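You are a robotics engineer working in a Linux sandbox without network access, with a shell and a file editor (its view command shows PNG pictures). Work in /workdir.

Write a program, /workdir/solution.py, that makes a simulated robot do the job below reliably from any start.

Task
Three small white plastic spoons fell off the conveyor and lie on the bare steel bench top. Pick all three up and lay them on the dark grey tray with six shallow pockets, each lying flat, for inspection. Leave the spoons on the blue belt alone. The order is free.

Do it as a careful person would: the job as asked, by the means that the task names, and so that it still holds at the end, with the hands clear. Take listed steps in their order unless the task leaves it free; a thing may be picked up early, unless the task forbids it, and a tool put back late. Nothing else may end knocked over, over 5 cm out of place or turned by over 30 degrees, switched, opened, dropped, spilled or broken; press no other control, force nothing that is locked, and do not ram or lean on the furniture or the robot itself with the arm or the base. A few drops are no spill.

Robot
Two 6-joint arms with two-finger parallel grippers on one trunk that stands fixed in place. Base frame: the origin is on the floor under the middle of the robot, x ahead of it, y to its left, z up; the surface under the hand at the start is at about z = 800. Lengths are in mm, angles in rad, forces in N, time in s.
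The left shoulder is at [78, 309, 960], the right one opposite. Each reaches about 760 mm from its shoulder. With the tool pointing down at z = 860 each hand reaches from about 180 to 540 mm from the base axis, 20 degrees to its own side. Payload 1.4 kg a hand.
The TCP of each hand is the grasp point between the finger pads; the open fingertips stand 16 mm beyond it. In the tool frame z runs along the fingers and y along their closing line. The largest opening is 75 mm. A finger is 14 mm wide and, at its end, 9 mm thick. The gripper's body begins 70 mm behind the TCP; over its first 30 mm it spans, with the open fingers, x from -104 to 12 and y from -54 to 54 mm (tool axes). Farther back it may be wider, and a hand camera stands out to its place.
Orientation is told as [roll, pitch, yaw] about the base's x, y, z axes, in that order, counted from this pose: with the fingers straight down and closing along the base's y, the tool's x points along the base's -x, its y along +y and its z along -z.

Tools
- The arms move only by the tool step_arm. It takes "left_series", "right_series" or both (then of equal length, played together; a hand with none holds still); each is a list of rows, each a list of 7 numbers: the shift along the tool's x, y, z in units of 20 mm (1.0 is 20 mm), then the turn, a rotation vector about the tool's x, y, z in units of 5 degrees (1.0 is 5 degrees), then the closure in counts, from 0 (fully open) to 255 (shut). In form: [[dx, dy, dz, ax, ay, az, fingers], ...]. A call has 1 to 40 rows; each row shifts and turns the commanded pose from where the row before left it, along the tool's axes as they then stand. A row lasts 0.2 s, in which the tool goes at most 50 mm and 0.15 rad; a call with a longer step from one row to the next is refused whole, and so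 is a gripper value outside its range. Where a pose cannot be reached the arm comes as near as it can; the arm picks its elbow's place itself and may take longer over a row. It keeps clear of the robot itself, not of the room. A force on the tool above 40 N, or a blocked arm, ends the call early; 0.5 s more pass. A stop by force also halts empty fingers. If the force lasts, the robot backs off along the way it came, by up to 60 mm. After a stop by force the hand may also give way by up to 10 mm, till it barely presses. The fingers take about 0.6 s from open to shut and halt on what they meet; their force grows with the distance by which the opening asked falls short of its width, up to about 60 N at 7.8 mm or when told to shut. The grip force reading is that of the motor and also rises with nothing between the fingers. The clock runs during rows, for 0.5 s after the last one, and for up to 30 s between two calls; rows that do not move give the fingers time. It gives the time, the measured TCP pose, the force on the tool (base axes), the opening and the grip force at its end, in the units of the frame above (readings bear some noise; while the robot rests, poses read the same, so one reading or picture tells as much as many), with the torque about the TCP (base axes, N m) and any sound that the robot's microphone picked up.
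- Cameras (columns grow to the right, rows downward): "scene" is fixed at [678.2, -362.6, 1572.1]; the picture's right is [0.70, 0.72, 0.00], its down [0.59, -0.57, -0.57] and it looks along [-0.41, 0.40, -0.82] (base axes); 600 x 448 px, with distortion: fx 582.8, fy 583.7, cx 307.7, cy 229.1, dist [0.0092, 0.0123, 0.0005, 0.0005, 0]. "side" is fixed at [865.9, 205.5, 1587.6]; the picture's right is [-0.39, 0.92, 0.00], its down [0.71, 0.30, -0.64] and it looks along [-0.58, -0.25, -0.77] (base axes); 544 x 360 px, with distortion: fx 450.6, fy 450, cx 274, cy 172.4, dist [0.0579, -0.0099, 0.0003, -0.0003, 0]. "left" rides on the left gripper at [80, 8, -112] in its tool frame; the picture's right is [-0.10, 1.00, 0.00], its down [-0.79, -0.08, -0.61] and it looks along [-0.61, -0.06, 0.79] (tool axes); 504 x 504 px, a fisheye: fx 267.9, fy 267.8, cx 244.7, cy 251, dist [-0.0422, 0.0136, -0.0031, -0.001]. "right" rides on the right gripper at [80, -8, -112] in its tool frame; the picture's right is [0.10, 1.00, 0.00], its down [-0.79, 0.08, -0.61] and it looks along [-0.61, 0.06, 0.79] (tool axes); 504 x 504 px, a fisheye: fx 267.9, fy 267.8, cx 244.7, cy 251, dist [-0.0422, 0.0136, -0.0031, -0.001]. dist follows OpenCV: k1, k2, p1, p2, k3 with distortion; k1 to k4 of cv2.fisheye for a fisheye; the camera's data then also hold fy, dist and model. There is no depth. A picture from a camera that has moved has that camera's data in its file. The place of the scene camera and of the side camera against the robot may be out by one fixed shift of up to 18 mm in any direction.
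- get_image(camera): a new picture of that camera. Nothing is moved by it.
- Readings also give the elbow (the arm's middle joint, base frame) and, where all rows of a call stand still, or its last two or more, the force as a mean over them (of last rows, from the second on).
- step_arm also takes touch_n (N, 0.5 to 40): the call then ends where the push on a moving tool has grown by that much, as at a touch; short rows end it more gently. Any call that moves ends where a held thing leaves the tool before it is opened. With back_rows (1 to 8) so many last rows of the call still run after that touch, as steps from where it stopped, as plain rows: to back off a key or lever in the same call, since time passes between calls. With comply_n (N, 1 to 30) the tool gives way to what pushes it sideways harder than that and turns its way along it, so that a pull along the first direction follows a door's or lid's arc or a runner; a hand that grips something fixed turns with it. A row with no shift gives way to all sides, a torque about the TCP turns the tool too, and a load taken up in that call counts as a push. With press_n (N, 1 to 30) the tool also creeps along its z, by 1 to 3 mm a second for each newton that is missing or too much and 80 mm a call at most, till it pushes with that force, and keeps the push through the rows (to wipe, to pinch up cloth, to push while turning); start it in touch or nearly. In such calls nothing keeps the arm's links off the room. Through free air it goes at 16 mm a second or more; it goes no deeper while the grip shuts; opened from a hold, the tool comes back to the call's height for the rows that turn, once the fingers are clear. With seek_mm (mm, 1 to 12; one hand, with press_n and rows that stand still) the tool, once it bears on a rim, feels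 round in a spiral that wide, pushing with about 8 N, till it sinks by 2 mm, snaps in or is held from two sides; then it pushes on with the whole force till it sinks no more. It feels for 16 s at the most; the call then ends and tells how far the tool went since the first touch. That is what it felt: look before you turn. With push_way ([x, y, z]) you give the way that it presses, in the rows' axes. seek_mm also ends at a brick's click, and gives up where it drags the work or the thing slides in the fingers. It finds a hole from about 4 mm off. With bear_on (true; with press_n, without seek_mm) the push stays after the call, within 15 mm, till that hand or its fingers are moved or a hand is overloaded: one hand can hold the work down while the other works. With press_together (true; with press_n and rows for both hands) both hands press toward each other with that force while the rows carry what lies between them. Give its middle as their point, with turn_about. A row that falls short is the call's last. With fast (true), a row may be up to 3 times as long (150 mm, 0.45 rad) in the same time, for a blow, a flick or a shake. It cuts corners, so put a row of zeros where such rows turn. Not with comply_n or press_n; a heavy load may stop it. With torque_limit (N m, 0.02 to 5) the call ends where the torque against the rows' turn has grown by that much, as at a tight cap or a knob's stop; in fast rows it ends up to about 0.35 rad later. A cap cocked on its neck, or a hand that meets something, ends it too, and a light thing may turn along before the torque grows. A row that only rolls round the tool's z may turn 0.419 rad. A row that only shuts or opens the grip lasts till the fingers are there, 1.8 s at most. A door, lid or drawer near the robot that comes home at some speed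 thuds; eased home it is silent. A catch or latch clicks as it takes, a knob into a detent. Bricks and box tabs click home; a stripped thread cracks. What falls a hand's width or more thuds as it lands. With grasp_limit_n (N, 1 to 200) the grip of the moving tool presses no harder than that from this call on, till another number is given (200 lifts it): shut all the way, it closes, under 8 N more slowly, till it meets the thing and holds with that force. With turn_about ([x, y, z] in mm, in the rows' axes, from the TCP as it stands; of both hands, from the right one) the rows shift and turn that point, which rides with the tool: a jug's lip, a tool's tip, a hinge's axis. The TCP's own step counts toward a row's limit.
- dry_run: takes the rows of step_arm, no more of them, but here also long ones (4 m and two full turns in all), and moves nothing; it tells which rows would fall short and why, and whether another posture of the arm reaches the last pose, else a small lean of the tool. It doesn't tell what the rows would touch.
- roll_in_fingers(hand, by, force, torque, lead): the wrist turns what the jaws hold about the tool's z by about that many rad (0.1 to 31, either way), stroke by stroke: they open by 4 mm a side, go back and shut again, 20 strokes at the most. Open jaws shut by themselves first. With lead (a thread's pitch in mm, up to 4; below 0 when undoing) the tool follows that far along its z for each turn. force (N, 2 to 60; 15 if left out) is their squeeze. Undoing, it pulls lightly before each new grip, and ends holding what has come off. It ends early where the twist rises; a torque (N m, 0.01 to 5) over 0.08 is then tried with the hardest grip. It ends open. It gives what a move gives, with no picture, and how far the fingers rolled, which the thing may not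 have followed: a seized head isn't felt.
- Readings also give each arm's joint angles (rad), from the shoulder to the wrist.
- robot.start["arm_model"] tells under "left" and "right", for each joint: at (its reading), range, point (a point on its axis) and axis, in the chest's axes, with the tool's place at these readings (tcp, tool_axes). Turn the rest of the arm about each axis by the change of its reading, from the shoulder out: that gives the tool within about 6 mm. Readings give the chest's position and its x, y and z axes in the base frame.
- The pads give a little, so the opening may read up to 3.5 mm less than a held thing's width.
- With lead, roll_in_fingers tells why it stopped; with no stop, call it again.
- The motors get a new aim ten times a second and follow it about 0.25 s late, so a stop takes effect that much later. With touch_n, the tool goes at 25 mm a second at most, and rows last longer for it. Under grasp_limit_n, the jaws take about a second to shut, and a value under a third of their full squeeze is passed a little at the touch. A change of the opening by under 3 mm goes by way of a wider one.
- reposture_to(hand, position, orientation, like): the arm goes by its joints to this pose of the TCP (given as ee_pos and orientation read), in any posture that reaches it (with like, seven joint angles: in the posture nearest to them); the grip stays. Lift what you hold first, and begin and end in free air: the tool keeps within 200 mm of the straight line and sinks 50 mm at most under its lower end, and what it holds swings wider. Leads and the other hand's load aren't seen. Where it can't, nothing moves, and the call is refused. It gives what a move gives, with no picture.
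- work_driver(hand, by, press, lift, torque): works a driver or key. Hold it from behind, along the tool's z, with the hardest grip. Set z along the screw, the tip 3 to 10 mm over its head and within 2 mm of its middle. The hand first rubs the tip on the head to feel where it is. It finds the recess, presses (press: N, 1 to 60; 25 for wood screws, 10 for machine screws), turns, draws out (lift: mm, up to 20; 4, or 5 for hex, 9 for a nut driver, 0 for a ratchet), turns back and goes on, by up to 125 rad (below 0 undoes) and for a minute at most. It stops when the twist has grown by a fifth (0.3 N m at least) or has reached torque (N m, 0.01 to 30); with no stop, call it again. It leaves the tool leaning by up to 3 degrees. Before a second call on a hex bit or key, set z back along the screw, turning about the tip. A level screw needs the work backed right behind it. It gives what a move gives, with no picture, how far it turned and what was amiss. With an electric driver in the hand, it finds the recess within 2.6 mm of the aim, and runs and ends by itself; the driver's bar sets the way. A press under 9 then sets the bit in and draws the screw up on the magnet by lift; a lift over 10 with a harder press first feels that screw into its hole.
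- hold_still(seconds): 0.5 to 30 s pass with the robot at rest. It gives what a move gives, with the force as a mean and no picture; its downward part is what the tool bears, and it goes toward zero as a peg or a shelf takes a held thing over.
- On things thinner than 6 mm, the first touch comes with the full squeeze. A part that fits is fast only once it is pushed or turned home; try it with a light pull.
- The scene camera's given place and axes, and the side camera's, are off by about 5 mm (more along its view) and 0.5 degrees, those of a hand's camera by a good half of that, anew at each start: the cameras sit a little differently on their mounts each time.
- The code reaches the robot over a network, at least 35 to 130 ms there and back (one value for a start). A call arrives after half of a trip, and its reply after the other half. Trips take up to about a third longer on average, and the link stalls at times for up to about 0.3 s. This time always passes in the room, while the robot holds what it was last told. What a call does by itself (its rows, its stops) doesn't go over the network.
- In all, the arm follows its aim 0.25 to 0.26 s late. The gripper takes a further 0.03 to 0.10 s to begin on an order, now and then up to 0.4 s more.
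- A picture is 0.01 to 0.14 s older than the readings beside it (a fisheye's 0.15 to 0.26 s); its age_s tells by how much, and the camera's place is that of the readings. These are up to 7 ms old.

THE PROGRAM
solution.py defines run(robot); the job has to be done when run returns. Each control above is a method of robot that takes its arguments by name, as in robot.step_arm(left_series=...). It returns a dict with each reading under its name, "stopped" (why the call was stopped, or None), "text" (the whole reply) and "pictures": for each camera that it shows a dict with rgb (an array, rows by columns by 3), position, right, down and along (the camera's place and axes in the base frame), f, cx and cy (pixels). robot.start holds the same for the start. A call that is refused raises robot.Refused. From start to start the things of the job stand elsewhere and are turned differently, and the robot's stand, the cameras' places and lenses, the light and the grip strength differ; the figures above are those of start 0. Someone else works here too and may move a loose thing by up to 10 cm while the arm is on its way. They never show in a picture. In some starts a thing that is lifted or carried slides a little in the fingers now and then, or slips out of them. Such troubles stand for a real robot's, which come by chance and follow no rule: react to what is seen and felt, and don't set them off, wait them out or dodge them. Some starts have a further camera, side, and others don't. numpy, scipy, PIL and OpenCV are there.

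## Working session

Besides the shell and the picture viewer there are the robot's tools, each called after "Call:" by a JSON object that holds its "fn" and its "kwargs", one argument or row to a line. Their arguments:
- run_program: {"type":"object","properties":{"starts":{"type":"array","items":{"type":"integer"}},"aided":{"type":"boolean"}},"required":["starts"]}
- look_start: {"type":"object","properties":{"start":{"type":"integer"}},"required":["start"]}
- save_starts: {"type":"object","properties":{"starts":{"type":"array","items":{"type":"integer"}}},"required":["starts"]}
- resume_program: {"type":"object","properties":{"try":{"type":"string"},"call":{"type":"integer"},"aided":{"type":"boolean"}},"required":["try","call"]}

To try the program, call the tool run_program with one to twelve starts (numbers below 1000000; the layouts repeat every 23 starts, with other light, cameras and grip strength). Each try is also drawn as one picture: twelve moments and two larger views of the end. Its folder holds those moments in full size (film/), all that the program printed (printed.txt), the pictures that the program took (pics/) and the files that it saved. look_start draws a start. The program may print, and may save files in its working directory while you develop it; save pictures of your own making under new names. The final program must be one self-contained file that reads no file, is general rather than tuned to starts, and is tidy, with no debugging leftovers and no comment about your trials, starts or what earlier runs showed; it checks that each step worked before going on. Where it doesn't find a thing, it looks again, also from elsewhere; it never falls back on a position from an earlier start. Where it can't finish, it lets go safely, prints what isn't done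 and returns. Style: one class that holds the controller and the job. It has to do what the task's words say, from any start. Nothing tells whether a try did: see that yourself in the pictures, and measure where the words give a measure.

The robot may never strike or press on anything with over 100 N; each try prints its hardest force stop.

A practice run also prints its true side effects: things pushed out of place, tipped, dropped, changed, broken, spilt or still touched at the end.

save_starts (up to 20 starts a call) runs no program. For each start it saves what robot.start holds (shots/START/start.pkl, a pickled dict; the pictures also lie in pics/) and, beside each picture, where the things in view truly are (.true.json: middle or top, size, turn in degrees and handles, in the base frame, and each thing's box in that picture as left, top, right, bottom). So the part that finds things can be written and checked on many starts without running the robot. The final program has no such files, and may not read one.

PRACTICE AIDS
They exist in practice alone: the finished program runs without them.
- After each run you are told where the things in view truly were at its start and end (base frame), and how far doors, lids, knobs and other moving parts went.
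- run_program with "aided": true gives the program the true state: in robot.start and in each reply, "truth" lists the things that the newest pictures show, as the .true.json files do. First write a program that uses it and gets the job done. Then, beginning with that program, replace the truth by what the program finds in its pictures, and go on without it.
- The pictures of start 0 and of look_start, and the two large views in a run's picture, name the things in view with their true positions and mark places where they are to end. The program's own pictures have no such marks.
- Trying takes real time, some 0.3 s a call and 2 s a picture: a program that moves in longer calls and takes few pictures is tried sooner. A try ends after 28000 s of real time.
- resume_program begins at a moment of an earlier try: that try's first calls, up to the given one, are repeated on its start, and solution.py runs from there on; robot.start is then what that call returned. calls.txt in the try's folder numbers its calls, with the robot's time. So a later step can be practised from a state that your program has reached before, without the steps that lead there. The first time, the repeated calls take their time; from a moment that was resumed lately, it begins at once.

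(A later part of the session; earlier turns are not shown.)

```bash
cd /workdir && ls && wc -l src/*.py && cat build.sh && cat src/a_head.py
```

```text
build.sh
close.pkl
dev.py
ed.py
exp2.py
exp_base.py
fing.pkl
fits.pkl
geo.py
harness_drop.py
harness_drop2.py
harness_flip.py
harness_slide.py
inv.pkl
kin.py
layouts.txt
lib0.py
mkresume.py
mkset.py
mkset2.py
pics
r35.pkl
r35_old.pkl
r38.pkl
rec.pkl
runs
seg.pkl
set11.pkl
set8.pkl
shots
show.py
solution.py
sq.py
src
src_v1
src_v2
src_v3
start0
t1.py
t10.py
t11.py
t12.py
t13.py
t14.py
t15.py
t2.py
t20.py
t21.py
t22.py
t23.py
t24.py
t25.py
t26.py
t27.py
t28.py
t29.py
t3.py
t30.py
t31.py
t32.py
t33.py
t34.py
t35.py
t36.py
t37.py
t38.py
t39.py
t4.py
t40.py
t41.py
t42.py
t43.py
t44.py
t45.py
t46.py
t5.py
t6.py
t7.py
t8.py
t9.py
tr.sh
tr2.sh
trayfit.py
trayhist.py
tt.py
v
  359 src/a_head.py
   91 src/b_tray.py
  106 src/c_spoon.py
  612 src/d_job.py
   70 src/z_dev.py
 1238 total
#!/bin/bash
cd /workdir
if [ "$1" = final ]; then cat src/[a-d]_*.py > solution.py; else cat src/[a-d]_*.py src/z_dev.py > solution.py; fi
python -c "import ast;ast.parse(open('solution.py').read())" && wc -l solution.py
"""Pick the three fallen spoons off the bench and lay each in a pocket of the sample tray.

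Lengths are in mm and angles in rad.  A pose is a 4 x 4 matrix.
"""
import itertools
import math
from types import SimpleNamespace

import cv2
import numpy as np
from scipy.ndimage import map_coordinates, maximum_filter
from scipy.spatial.transform import Rotation

HANDS = ("left", "right")
SIDE = {"left": 1.0, "right": -1.0}
OTHER = {"left": "right", "right": "left"}
SPOONS = 3

BENCH_Z = 800.0
SEARCH_AREA = ((150.0, 660.0), (-460.0, 460.0))   # x and y range of the bench within reach
MIDDLE = (370.0, 440.0)    # x range that is well clear of both the bench's edge and the conveyor
CONVEYOR_X = 525.0         # the conveyor's end may stand this near,
CONVEYOR_GAP = 72.0        # but no nearer than this behind a thing on the bench;
CONVEYOR_Z = 955.0         # over this height the hand is clear of it

TRAY_SIZE = (152.2, 124.3)
TRAY_HEIGHT = 11.0
TRAY_Z = BENCH_Z + TRAY_HEIGHT
POCKET_SIZE = (64.5, 31.6)
POCKETS = np.array([(36.2 * i, 38.85 * j) for i in (-1, 1) for j in (-1, 0, 1)])
TRAY_SPREAD = np.array([30, 30, 15, 0.08, 0.08, 0.2])     # how far the tray may lie from a guess

BOWL = (21.0, 13.0)        # half length and half width of a spoon's bowl
STUB = 10.0                # how far the handle's stub stands out from the bowl
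SPOON_OUTLINE = np.array([(21, 0, 0), (0, 13, 0), (0, -13, 0), (-31, 4, 0), (-31, -4, 0)], float)
SPOON_PARTS = np.array([(0, 0, 0), (-26, 0, 0)], float)     # the middle of the bowl and of the stub
RIM_HEIGHT = 5.5           # height of the bowl's rim over what the spoon lies on

TIP = 16.0                 # the fingertips stand this far beyond the TCP
# A finger as the hand camera sees it, y counted from its pad: straight edges (from, to, outward) and hulls.
FINGER_EDGES = (
    ((-9.2, 0, 10), (-33, 1, -16), (0, -1, 0)), ((6.2, 3.4, 11), (6.2, 6.6, -7), (0, 1, 0)),
    ((6.4, 8.2, -14), (6.5, 18.1, -38), (0, 1, 0)), ((5.9, 1.7, 15.5), (5.9, 2.7, 15.5), (1, 0, 0)),
)
FINGER_HULLS = (
    ((8, -1, 17), (8, 4, 17), (-5, -1, 15), (10, 10, -17), (-22, -1, -20), (10, -1, -17)),
    ((10, 10, -17), (0, 32, -45), (10, 27, -68), (10, -1, -68), (-60, -1, -55), (-22, -1, -20)),
)
HAND_CORNERS = np.array([(x, side * y, z) for side in (-1, 1) for x, y, z in (
    (-9, 24, 16), (-33, 24, -16), (-60, 24, -55), (-104, 54, -70), (-104, 54, -100), (12, 54, -70), (100, 25, -112))])
TOOL_DOWN = np.diag([-1.0, 1.0, -1.0])
FINGER_HALF_WIDTH = 7.0
FULL_OPENING = 75.0
OPENING = 40.0             # leaves room round a spoon, and keeps the fingers off its neighbours
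SLIDE_OPENING = 18.0       # sets one fingertip on each half of a spoon
GRIP_FORCE = 12.0
GUARD_FORCE = 24.0         # ends a descent; the joints' friction alone can read nearly as much
SLIDE_FORCE = 2.0
BUMP_TORQUE = 0.8          # N m; more than the fingertips can cause, so the gripper's body has met something

# How far each joint's aim must lead it before it moves; the shoulder (second) sticks the most.
FRICTION = np.array([0.003, 0.011, 0.006, 0.003, 0.004, 0.004])
SHOULDER, ELBOW, WRIST_ROLL = 1, 2, 5
POSE_WEIGHTS = np.array([1, 1, 1, 25, 25, 40])     # what a mm and a rad of pose error count
# How far the joints' true angles and the arm's true place may lie from the readings.
ARM_ERRORS = np.array([0.015, 0.02, 0.02, 0.05, 0.04, 0.05, 5, 5, 5])

# Heights of the fingertips over the surface that they work on.
LOOK_HEIGHT = 55.0
CARRY_HEIGHT = 35.0
AIM_HEIGHT = 15.0
RELEASE_HEIGHT = 6.0
RELEASE_TOLERANCE = (2.5, 1.3, 1.6)     # along the pocket, across it, and in height

PARK = (250.0, 330.0, 990.0)
SURVEY_POINTS = ((320, 260), (480, 220), (480, 50), (320, 60))    # y counts toward the hand's own side
SURVEY_TURNS = (0.0, 0.7, -0.7, 1.3)
LEANS = np.radians([0, 7, 14, 20, 25, 30])
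# Ways to grip: the fingers' turn against the spoon, their opening, and what that way costs in a plan.
GRIPS = ((0.0, OPENING, 0.0), (0.35, OPENING, 2.0), (-0.35, OPENING, 2.0), (math.pi / 2, 66.0, 2.5))
RELAY_COST = 4.0
SPOON_SCORE = 0.30         # the least score at which a find may be a spoon
CLOSE_SCORE = 0.35         # the least that a spoon scores from straight above
SURE_SCORE = 0.42          # clutter stays under this
ROUNDS = 30
NUDGES = 6


# ---------------------------------------------------------------- geometry

def pose(rotation=np.eye(3), position=(0, 0, 0)):
    matrix = np.eye(4)
    matrix[:3, :3], matrix[:3, 3] = rotation, position
    return matrix


def turn(vector):
    return cv2.Rodrigues(np.asarray(vector, float))[0]


def turn_vector(rotation):
    return Rotation.from_matrix(rotation).as_rotvec()


def nudge(x):
    """The pose of a small motion: three shifts, then a rotation vector."""
    return pose(turn(x[3:6]), x[:3])


def flat_pose(x, y, z, yaw):
    return pose(turn((0, 0, yaw)), (x, y, z))


def apply(matrix, points):
    return np.asarray(points, float) @ matrix[:3, :3].T + matrix[:3, 3]


def inverse(matrix):
    return pose(matrix[:3, :3].T, -matrix[:3, :3].T @ matrix[:3, 3])


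def heading(matrix):
    """Yaw of a pose, taken from its y axis, which stays level when a tool leans."""
    return math.atan2(-matrix[0, 1], matrix[1, 1])


def wrap(angle, period=2 * math.pi):
    return (angle + period / 2) % period - period / 2


def difference(a, b):
    """The shift and the rotation vector, in base axes, that take pose b to pose a."""
    return np.r_[a[:3, 3] - b[:3, 3], turn_vector(a[:3, :3] @ b[:3, :3].T)]


def raised(matrix, height):
    return pose(position=(0, 0, height)) @ matrix


def gap(a, b):
    """Level distance between two poses."""
    return float(np.linalg.norm(a[:2, 3] - b[:2, 3]))


def arm_chain(start, hand):
    """The moving joints of an arm, in the base frame."""
    model = start["arm_model"][hand]
    chest = pose(np.array(start["chest axes"]).T, start["chest position"])
    axes = np.array(model["axis"], float) @ chest[:3, :3].T
    used = np.linalg.norm(axes, axis=1) > 0.5
    return SimpleNamespace(
        used=used, at=np.array(model["at"])[used], limits=np.array(model["range"])[used],
        points=apply(chest, model["point"])[used],
        axes=axes[used] / np.linalg.norm(axes[used], axis=1, keepdims=True),
        tool=chest @ pose(np.array(model["tool_axes"]).T, model["tcp"]))


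def forward(chain, joints):
    """Tool pose and Jacobian at these joint angles."""
    link, points, axes = np.eye(4), [], []
    for point, axis, angle in zip(chain.points, chain.axes, joints - chain.at):
        points.append(apply(link, point))
        axes.append(link[:3, :3] @ axis)
        rotation = turn(axis * angle)
        link = link @ pose(rotation, point - rotation @ point)
    tool = link @ chain.tool
    return tool, np.hstack([np.cross(axes, tool[:3, 3] - np.array(points)), axes]).T


def solve_arm(chain, tool):
    """Joint angles, elbow up, that bring the tool as near to a pose as they can, and the miss that is left."""
    def bearing(point):
        return math.atan2(point[1] - chain.points[0, 1], point[0] - chain.points[0, 0])

    swing = (bearing(tool[:3, 3]) - bearing(chain.points[3])) * chain.axes[0, 2]
    roll = wrap(heading(tool) - bearing(tool[:3, 3])) * chain.axes[WRIST_ROLL, 2]
    joints = np.array([chain.at[0] + swing, 0.7, 2.0, 0.7, math.pi / 2, np.clip(roll, -2, 2)])
    weights = np.array([1, 1, 1, 200, 200, 200])
    for _ in range(25):
        reached, slope = forward(chain, joints)
        miss, slope = difference(tool, reached) * weights, slope * weights[:, None]
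        if np.linalg.norm(miss) < 0.1:
            break
        change = np.linalg.solve(slope.T @ slope + 30 * np.eye(6), slope.T @ miss)
        joints = np.clip(joints + change * min(1, 0.4 / abs(change).max()), *chain.limits.T)
    return joints, float(np.linalg.norm(miss))


def rows_between(first, last, pace):
    """Rows without the closure that lead straight from one tool pose to another, pace mm at a time."""
    yaws = heading(first), heading(last)
    start, end = (turn((0, 0, -yaw)) @ matrix[:3, :3] for yaw, matrix in zip(yaws, (first, last)))
    tilt, shift = turn_vector(start.T @ end), last[:3, 3] - first[:3, 3]
    count = math.ceil(max(np.linalg.norm(shift) / pace, (abs(yaws[1] - yaws[0]) + np.linalg.norm(tilt)) / 0.13, 1))
    path = [pose(turn((0, 0, np.interp(s, (0, 1), yaws))) @ start @ turn(s * tilt), first[:3, 3] + s * shift)
            for s in np.linspace(0, 1, count + 1)]
    steps = [inverse(before) @ after for before, after in zip(path, path[1:])]
    return [np.r_[step[:3, 3] / 20, np.degrees(turn_vector(step[:3, :3])) / 5].tolist() for step in steps]


def tool_over(place, lean, height=0.0):
    """The tool whose pads straddle a bowl at this place, leaning along it, its tips height over the support."""
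    lowest = TIP * math.cos(lean) + FINGER_HALF_WIDTH * math.sin(lean)
    back = (lowest - RIM_HEIGHT) * math.tan(lean) - 4 * math.sin(lean)
    return place @ pose(turn((0, -lean, 0)) @ TOOL_DOWN, (-back, 0, lowest - RIM_HEIGHT + height))


def tool_for(grip, height):
    return tool_over(grip.spoon.pose @ grip.offset, grip.lean, height)


def overhang(tool, conveyor_x):
    """How far the hand would reach into a conveyor that ends at this x."""
    x, _, z = apply(tool, HAND_CORNERS).T
    return max(np.minimum(x - conveyor_x, CONVEYOR_Z - z).max(), 0.0)


# ---------------------------------------------------------------- cameras

def make_view(picture):
    axes = np.array([picture["right"], picture["down"], picture["along"]], float).T
    grey = cv2.cvtColor(np.ascontiguousarray(picture["rgb"]), cv2.COLOR_RGB2GRAY).astype(np.float32)
    view = SimpleNamespace(
        rgb=picture["rgb"], grey=grey, pose=pose(Rotation.from_matrix(axes).as_matrix(), picture["position"]),
        focal=np.array([picture["f"], picture.get("fy", picture["f"])], float),
        centre=np.array([picture["cx"], picture["cy"]], float),
        dist=np.array(picture.get("dist", np.zeros(5)), float),
        fisheye=picture.get("model") == "fisheye",
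        clear=np.zeros(grey.shape, np.uint8))
    view.clear[3:-3, 3:-3] = 1
    if view.fisheye:
        rows, columns = np.indices(grey.shape)
        view.clear[np.hypot(columns - view.centre[0], rows - view.centre[1]) > view.focal[0]] = 0
    return view


def pixels(view, points, frame=None):
    """Where points appear; frame takes them to the camera's axes (default: base points)."""
    x, y, z = np.moveaxis(apply(inverse(view.pose) if frame is None else frame, points), -1, 0)
    k = view.dist
    if view.fisheye:
        radius = np.hypot(x, y) + 1e-9
        angle = np.arctan2(radius, z)
        a2 = np.minimum(angle, 1.3) ** 2
        scale = angle * (1 + a2 * (k[0] + a2 * (k[1] + a2 * (k[2] + a2 * k[3])))) / radius
        u, v = x * scale, y * scale
    else:
        x, y = x / np.maximum(z, 1.0), y / np.maximum(z, 1.0)
        r2 = np.minimum(x * x + y * y, 1.0)
        scale = 1 + r2 * (k[0] + r2 * (k[1] + r2 * k[4]))
        u = x * scale + 2 * k[2] * x * y + k[3] * (r2 + 2 * x * x)
        v = y * scale + 2 * k[3] * x * y + k[2] * (r2 + 2 * y * y)
    return np.stack([u, v], -1) * view.focal + view.centre


def sample(image, uv, order=1):
    return map_coordinates(image, [uv[..., 1], uv[..., 0]], order=order)


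def in_sight(view, points):
    return bool(sample(view.clear, pixels(view, points), 0).all())


def hide_gripper(view, tool_in_camera, opening):
    """Mark the part of a hand camera's picture that its own gripper covers."""
    hidden = np.zeros_like(view.clear)
    for side in (-1, 1):
        for hull in FINGER_HULLS:
            corners = (np.array(hull, float) + (0, opening / 2, 0)) * (1, side, 1)
            outline = cv2.convexHull(np.round(pixels(view, corners, tool_in_camera)).astype(np.int32))
            cv2.fillConvexPoly(hidden, outline, 1)
    hidden[int(pixels(view, (10, 0, -58), tool_in_camera)[1]):] = 1
    view.clear[cv2.dilate(hidden, np.ones((9, 9), np.uint8)) > 0] = 0


def top_view(view, area, plane, step):
    """The picture laid flat on a plane: brightness, validity, and the x and y of its cells."""
    xs, ys = (np.arange(low, high, step) for low, high in area)
    x, y = np.meshgrid(xs, ys)
    uv = pixels(view, apply(plane, np.stack([x, y, np.zeros_like(x)], -1))).astype(np.float32)
    grey = cv2.remap(view.grey, uv, None, cv2.INTER_CUBIC, borderMode=cv2.BORDER_REPLICATE)
    clear = cv2.remap(view.clear, uv, None, cv2.INTER_NEAREST)
    return np.maximum(grey, 0), clear.astype(np.float32), xs, ys


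def stencil_grid(radius, step, yaw):
    """Coordinates along and across yaw for the cells of a square stencil."""
    ticks = np.arange(-round(radius / step), round(radius / step) + 1) * step
    x, y = np.meshgrid(ticks, ticks)
    return x * math.cos(yaw) + y * math.sin(yaw), y * math.cos(yaw) - x * math.sin(yaw)


def correlate(image, stencil):
    return cv2.filter2D(image, -1, stencil.astype(np.float32), borderType=cv2.BORDER_CONSTANT)


def peaks(scores, yaws, xs, ys, z, spacing, least, most):
    """The poses at the best local maxima of a stack of score maps, one for each yaw."""
    best = scores.max(0)
    cells = np.argwhere((best == maximum_filter(best, int(spacing / (xs[1] - xs[0])))) & (best > least))
    cells = sorted(map(tuple, cells), key=lambda cell: -best[cell])[:most]
    return [flat_pose(xs[j], ys[i], z, yaws[scores[:, i, j].argmax()]) for i, j in cells]


def edge_marks(start, end, outward, spacing):
    """Marks along a straight edge of a model; each is a point, the edge's direction and its outward normal."""
    length = math.dist(start, end)
    points = np.linspace(start, end, int(length / spacing) + 1)
    return np.array([(point, np.subtract(end, start) / length, outward) for point in points])


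def find_edges(view, image, frame, marks, signs, reach):
    """Search across edge marks for the steepest rise (sign 1) or fall (-1) along their normals."""
    points, tangents, normals = marks.transpose(1, 0, 2)
    uv = pixels(view, points, frame)
    along = pixels(view, points + tangents, frame) - uv
    along /= np.linalg.norm(along, axis=1, keepdims=True) + 1e-9
    across = along[:, ::-1] * (1, -1)
    across *= np.sign(np.sum((pixels(view, points + normals, frame) - uv) * across, 1, keepdims=True))
    offsets = np.arange(-reach - 1, reach + 1.01, 0.5)
    line = uv[:, None] + offsets[:, None] * across[:, None]
    profile = np.mean([sample(image, line + shift * along[:, None]) for shift in (-1, 0, 1)], 0)
    slope = (profile[:, 4:] - profile[:, :-4]) * np.reshape(signs, (-1, 1))
    index = np.clip(slope.argmax(1), 1, slope.shape[1] - 2)
    before, peak, after = (slope[np.arange(len(index)), index + i] for i in (-1, 0, 1))
    fine = 0.25 * (before - after) / np.minimum(before - 2 * peak + after, -1e-6)
    offset = offsets[2:-2][index] + np.clip(fine, -0.5, 0.5)
    return SimpleNamespace(
        points=points, uv=uv + offset[:, None] * across, across=across, profile=profile,
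        strength=np.where((peak >= before) & (peak >= after), peak, 0.0),
        seen=sample(view.clear, line, 0).all(1))


def fit_edges(view, frame, edges, use, prior_frame, spread, tolerance):
    """Move a model, tied to prior_frame by spread, onto found edges; gives its frame and the misses."""
    def misses(x):
        uv = pixels(view, edges.points[use], prior_frame @ nudge(x * spread))
        return np.sum((uv - edges.uv[use]) * edges.across[use], 1)

    moved = inverse(prior_frame) @ frame
    x = np.r_[moved[:3, 3], turn_vector(moved[:3, :3])] / spread
    for _ in range(5):
        miss = misses(x)
        slope = np.stack([(misses(x + 1e-3 * e) - miss) / 1e-3 for e in np.eye(6)], 1)
        weighted = slope.T / (1 + (miss / tolerance) ** 2) / tolerance ** 2 / 4
        x = x - np.linalg.solve(weighted @ slope + np.eye(6), weighted @ miss + x)
    return prior_frame @ nudge(x * spread), misses(x)


def fit_fingers(view, tool_in_camera, opening):
    """The tool's pose in the camera's axes, fitted to the fingers' outline; None if that is unclear."""
    marks = np.vstack([edge_marks(*edge, 3) for edge in FINGER_EDGES])
    marks[:, 0, 1] += opening / 2
    marks, frame = np.vstack([marks, marks * (1, -1, 1)]), tool_in_camera
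    spread = np.array([4, 4, 4, 0.004, 0.004, 0.004])
    for reach in (12, 6, 3, 2):
        edges = find_edges(view, view.grey / view.grey.mean(), frame, marks, 1, reach)
        frame, misses = fit_edges(view, frame, edges, edges.strength > 0.12, tool_in_camera, spread, reach / 5)
    return frame if np.sum(abs(misses) < 0.6) > 0.7 * len(marks) else None
```

```bash
cd /workdir && cat src/b_tray.py src/c_spoon.py
```

```text
# ---------------------------------------------------------------- the tray

def rectangle_marks(centre, size):
    """Edge marks on the sides of a level rectangle, clear of its corners."""
    marks = []
    for axis, side in itertools.product((0, 1), (-1, 1)):
        outward, half_side = np.eye(3)[axis] * side, np.eye(3)[1 - axis] * (size[1 - axis] / 2 - 4)
        middle = np.r_[centre, 0] + outward * size[axis] / 2
        marks.append(edge_marks(middle - half_side, middle + half_side, outward, 5))
    return np.vstack(marks)


def tray_candidates(view, area):
    """Dark grey patches of the tray's size in brighter surroundings."""
    step, half = 4.0, np.array(TRAY_SIZE) / 2
    grey, clear, xs, ys = top_view(view, area, flat_pose(0, 0, TRAY_Z - 3, 0), step)
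    if clear.sum() < 200:
        return []
    share = grey / (np.percentile(grey[clear > 0], 75) + 1)
    bright = np.interp(share, (0.6, 0.75), (0, 1)).astype(np.float32) * clear
    dark = np.interp(share, (0.1, 0.22, 0.6, 0.75), (0, 1, 1, 0)).astype(np.float32) * clear
    yaws, scores = np.arange(0, math.pi, math.pi / 36), []
    for yaw in yaws:
        u, v = stencil_grid(124, step, yaw)
        outside = np.maximum(abs(u) - half[0], abs(v) - half[1])
        score = 1.0
        for image, stencil in ((dark, outside < 0), (bright, (outside > 0) & (outside < 20))):
            score = score * correlate(image, stencil) / np.maximum(correlate(clear, stencil), 0.6 * stencil.sum())
        scores.append(score)
    return peaks(np.array(scores), yaws, xs, ys, TRAY_Z, 70, 0.25, 5)


def fit_outline(view, prior, dark, bright):
    """A rough pose of the tray in the camera's axes, from its dark outline alone."""
    image = np.clip((view.grey - dark) / (bright - dark), 0.3, 0.65)
    frame, scale = prior, view.focal[0] / np.linalg.norm(prior[:3, 3])
    for reach in (16, 10, 6, 4):
        marks = rectangle_marks((0, 0), TRAY_SIZE)
        facing = np.sum((inverse(frame)[:3, 3] - marks[:, 0]) * marks[:, 2], 1) > 0
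        marks[facing, 0, 2] = -TRAY_HEIGHT
        edges = find_edges(view, image, frame, marks, 1, max(3, round(reach * scale)))
        use = edges.seen & (edges.strength > 0.1)
        frame, _ = fit_edges(view, frame, edges, use, prior, TRAY_SPREAD, max(0.7, reach * scale / 5))
    return frame


def fit_ribs(view, frame, prior, dark, bright):
    """Refine a rough pose on the edges of the tray's top; quality is the share of those in view that fit."""
    rim = rectangle_marks((0, 0), TRAY_SIZE)
    marks = np.vstack([rim] + [rectangle_marks(centre, POCKET_SIZE) for centre in POCKETS])
    on_rim = np.arange(len(marks)) < len(rim)
    level, pale = np.log(view.grey + 15), math.log(0.6 * dark + 0.4 * bright + 15)
    scale = view.focal[0] / np.linalg.norm(frame[:3, 3])
    for reach in (3.5, 2.5, 1.5, 1.2):
        eye = inverse(frame)[:3, 3] - marks[:, 0]
        facing = np.sum(eye * marks[:, 2], 1) / eye[:, 2] * on_rim    # a wall that shows is darker than the top
        edges = find_edges(view, level, frame, marks, np.where(facing > 0, -1, 1), max(2, round(reach * scale)))
        seen = edges.seen & ((facing <= 0) | (facing > 0.4)) & (on_rim | (edges.profile.max(1) < pale))
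        use = seen & (edges.strength > 0.05)
        frame, misses = fit_edges(view, frame, edges, use, prior, TRAY_SPREAD, max(0.4, reach * scale / 4))
    fitting = int(np.sum(abs(misses) < 0.9))
    return SimpleNamespace(frame=frame, edges=fitting, quality=fitting / max(seen.sum(), 1), dark=dark, bright=bright)


def fit_tray(view, guess):
    """The tray's pose in the camera's axes, found from a guess; None if it does not fit."""
    prior = inverse(view.pose) @ guess
    rim, _, outward = rectangle_marks((0, 0), TRAY_SIZE).transpose(1, 0, 2)
    shades = []
    for points, rank in ((np.vstack([rim * size for size in (0.3, 0.5, 0.7, 0.9)]), 45), (rim + 18 * outward, 60)):
        uv = pixels(view, points, prior)
        values = sample(view.grey, uv)[sample(view.clear, uv, 0) > 0]
        if len(values) < 25:
            return None
        shades.append(np.percentile(values, rank))
    if shades[1] < 1.2 * shades[0]:
        return None
    fits = [fit_ribs(view, frame, prior, *shades) for frame in (prior, fit_outline(view, prior, *shades))]
    fit = max(fits, key=lambda fit: fit.edges * fit.quality)
    return fit if fit.edges >= 60 and fit.quality >= 0.7 else None


def find_tray(view, area):
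    for guess in tray_candidates(view, area):
        for variant in ((0, 0, 0, 0), (0, 0, 0, math.pi / 2), (0, 16, 0, math.pi / 2), (0, -16, 0, math.pi / 2)):
            fit = fit_tray(view, guess @ flat_pose(*variant))
            if fit:
                return fit
    return None


# ---------------------------------------------------------------- spoons
# A spoon's pose has its origin over the middle of the bowl, level with its top, and its x axis away from the stub.
# A flipped spoon lies on its rim and shows the keel that runs along its underside.

def spoon_pattern(flipped):
    """Points of a spoon that look brighter (weight > 0) or darker than what is round them.

    The weights have a column for each of eight stretches of the rim, and a last one for the ribbed stub or the keel.
    """
    angle = np.linspace(0.45 - math.pi, math.pi - 0.45, 56)
    rim = np.c_[BOWL[0] * np.cos(angle), BOWL[1] * np.sin(angle) * (0.99 - 0.04 * np.cos(angle)), 0 * angle]
    outward = rim / (BOWL[0] ** 2, BOWL[1] ** 2, 1)
    outward /= np.linalg.norm(outward, axis=1, keepdims=True)
    if flipped:
        rim += 0.5 * outward - (0, 0, 5)
        lines = [((x0, side * (y0 + off)), (x1, side * (y1 + off)), weight)
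                 for x0, y0, x1, y1 in ((-29.5, 3.5, -18, 4.4), (-15, 4.4, -5, 3.8), (-3, 3.7, 7, 3.1))
                 for off, weight in ((-0.9, 1.1), (0.9, -1.1)) for side in (-1, 1)]
        lines += [((x, -2.4), (x, 2.4), weight) for x, weight in ((-31.7, -1), (-29.9, 1))]
    else:
        lines = [((-21, 5.8 * side), (-29, 4.3 * side), 1) for side in (-1, 1)]
        lines += [((x, -2.8), (x, 2.8), weight)
                  for x, weight in ((-20.0, 1), (-22.1, -2.5), (-24.3, 1.5), (-26.6, -2.5), (-29.3, 1.5))]
    stretches, last = np.repeat(np.eye(9)[:8], 7, axis=0), np.tile(np.eye(9)[8], (5, 1))
    parts = [(rim - 0.8 * outward, stretches), (rim + 1.3 * outward, -stretches)]
    parts += [(np.linspace((*start, 0), (*end, 0), 5), weight * last) for start, end, weight in lines]
    points, weights = (np.vstack(column) for column in zip(*parts))
    return points, weights / abs(weights).sum()


def fine_detail(grey, step, faint=0.015):
    """Thin bright and dark marks of a flat view, scaled to -1 .. 1 once their contrast is more than faint."""
    level = np.log(grey + 15)
    band = cv2.GaussianBlur(level, (0, 0), 0.3 / step) - cv2.GaussianBlur(level, (0, 0), 1.3 / step)
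    return band / (abs(band) + faint)


def match_spoon(view, guess, flipped, reach=2.0, swing=0.25):
    """The spoon that fits best near a guessed pose and in its plane."""
    step, half = 0.4, reach + 42
    detail = fine_detail(top_view(view, [(-half, half)] * 2, guess, step)[0], step, 0.004 if flipped else 0.015)
    points, weights = spoon_pattern(flipped)
    eye = (inverse(guess) @ view.pose)[:3, 3]
    parallax = points[:, 2:] * eye[:2] / eye[2]
    best = np.zeros(3)
    for span, count in (((reach, reach, swing), 2 * round(reach) + 1), ((0.8, 0.8, 0.06), 7), ((0.2, 0.2, 0.02), 5)):
        xs, ys, yaws = (middle + np.linspace(-size, size, count) for middle, size in zip(best, span))
        shifts = np.stack(np.meshgrid(xs, ys), -1).reshape(-1, 1, 2)
        places = np.array([apply(flat_pose(half, half, 0, yaw), points)[:, :2] - parallax + shifts for yaw in yaws])
        parts = sample(detail, places / step) @ weights
        rim = parts[..., :-1]      # where the steel glares, it is brighter than the bowl
        scores = np.maximum(rim, -0.7 * rim).sum(-1) + parts[..., -1]
        if flipped:                # both sides have a rim, so the keel has to show
            scores = np.minimum(scores, 2.8 * parts[..., -1])
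        k, i = np.unravel_index(scores.argmax(), scores.shape)
        best = np.r_[shifts[i, 0], yaws[k]]
    return SimpleNamespace(score=float(scores.max()), pose=guess @ flat_pose(*best[:2], 0, best[2]), flipped=flipped)


def is_white(view, place):
    """Whether a bowl has no colour but the cast that the steel has in this picture."""
    steel = np.median(view.rgb[(view.clear > 0) & (view.grey > np.median(view.grey))], axis=0)
    bowl = cv2.getRectSubPix(np.ascontiguousarray(view.rgb), (5, 5), pixels(view, place[:3, 3]).tolist())
    share = (bowl.mean((0, 1)) + 1) / (steel + 1)
    return share.max() < 1.25 * share.min()


def top_stencil(flipped, radius, step, yaw):
    """The part of a spoon's pattern that is level with its top, drawn at this yaw."""
    points, weights = spoon_pattern(flipped)
    points, weights = points[points[:, 2] == 0], weights[points[:, 2] == 0].sum(1)
    middle = round(radius / step)
    cells = np.round(apply(flat_pose(0, 0, 0, yaw), points) / step).astype(int) + middle
    stencil = np.zeros((2 * middle + 1,) * 2)
    np.add.at(stencil, (cells[:, 1], cells[:, 0]), weights / abs(weights).sum())
    return stencil


def find_spoons(view, area, z, spacing=40):
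    """Pale things with a spoon's pattern whose top lies at height z, best first."""
    step, radius = 0.9, 33
    area = [(low - radius, high + radius) for low, high in area]
    grey, clear, xs, ys = top_view(view, area, flat_pose(0, 0, z, 0), step)
    detail = fine_detail(grey, step) * clear
    steel = np.percentile(view.grey[view.clear > 0], 70)
    pale = np.clip(5 * grey / steel - 2.3, 0, 1) * clear
    flaws = cv2.blur(1 - pale + 0.5 * abs(detail), (round(15 / step),) * 2)
    yaws, found = np.arange(-math.pi, math.pi, math.pi / 27), []
    for flipped in (False, True):
        scores = np.array([correlate(detail, top_stencil(flipped, radius, step, yaw)) for yaw in yaws])
        reverse = flat_pose(-23 if flipped else 0, 0, 0, math.pi)    # a rim or a keel looks alike from both ends
        for place in peaks(scores - (0.6 if flipped else 0.4) * flaws, yaws, xs, ys, z, spacing, 0.1, 7):
            found += [match_spoon(view, end, flipped, 3 if flipped else 2) for end in (place, place @ reverse)]
    for spoon in found:
        flaw = sample(flaws, (spoon.pose[None, :2, 3] - (xs[0], ys[0])) / step)[0]
        shades = sample(view.grey, pixels(view, apply(spoon.pose, [(x, 0, 0) for x in range(-30, 10)]))) + 1
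        spoon.score -= 0.5 * max(flaw - 0.2, 0) + max(0.7 - shades[:7].max() / np.median(shades[15:]), 0)
    spoons = []
    for spoon in sorted(found, key=lambda spoon: -spoon.score):
        apart = all((np.linalg.norm(apply(spoon.pose - better.pose, SPOON_PARTS), axis=1) > 12).all()
                    for better in spoons)
        if apart and spoon.score > SPOON_SCORE and is_white(view, spoon.pose):
            spoons.append(spoon)
    return spoons
```

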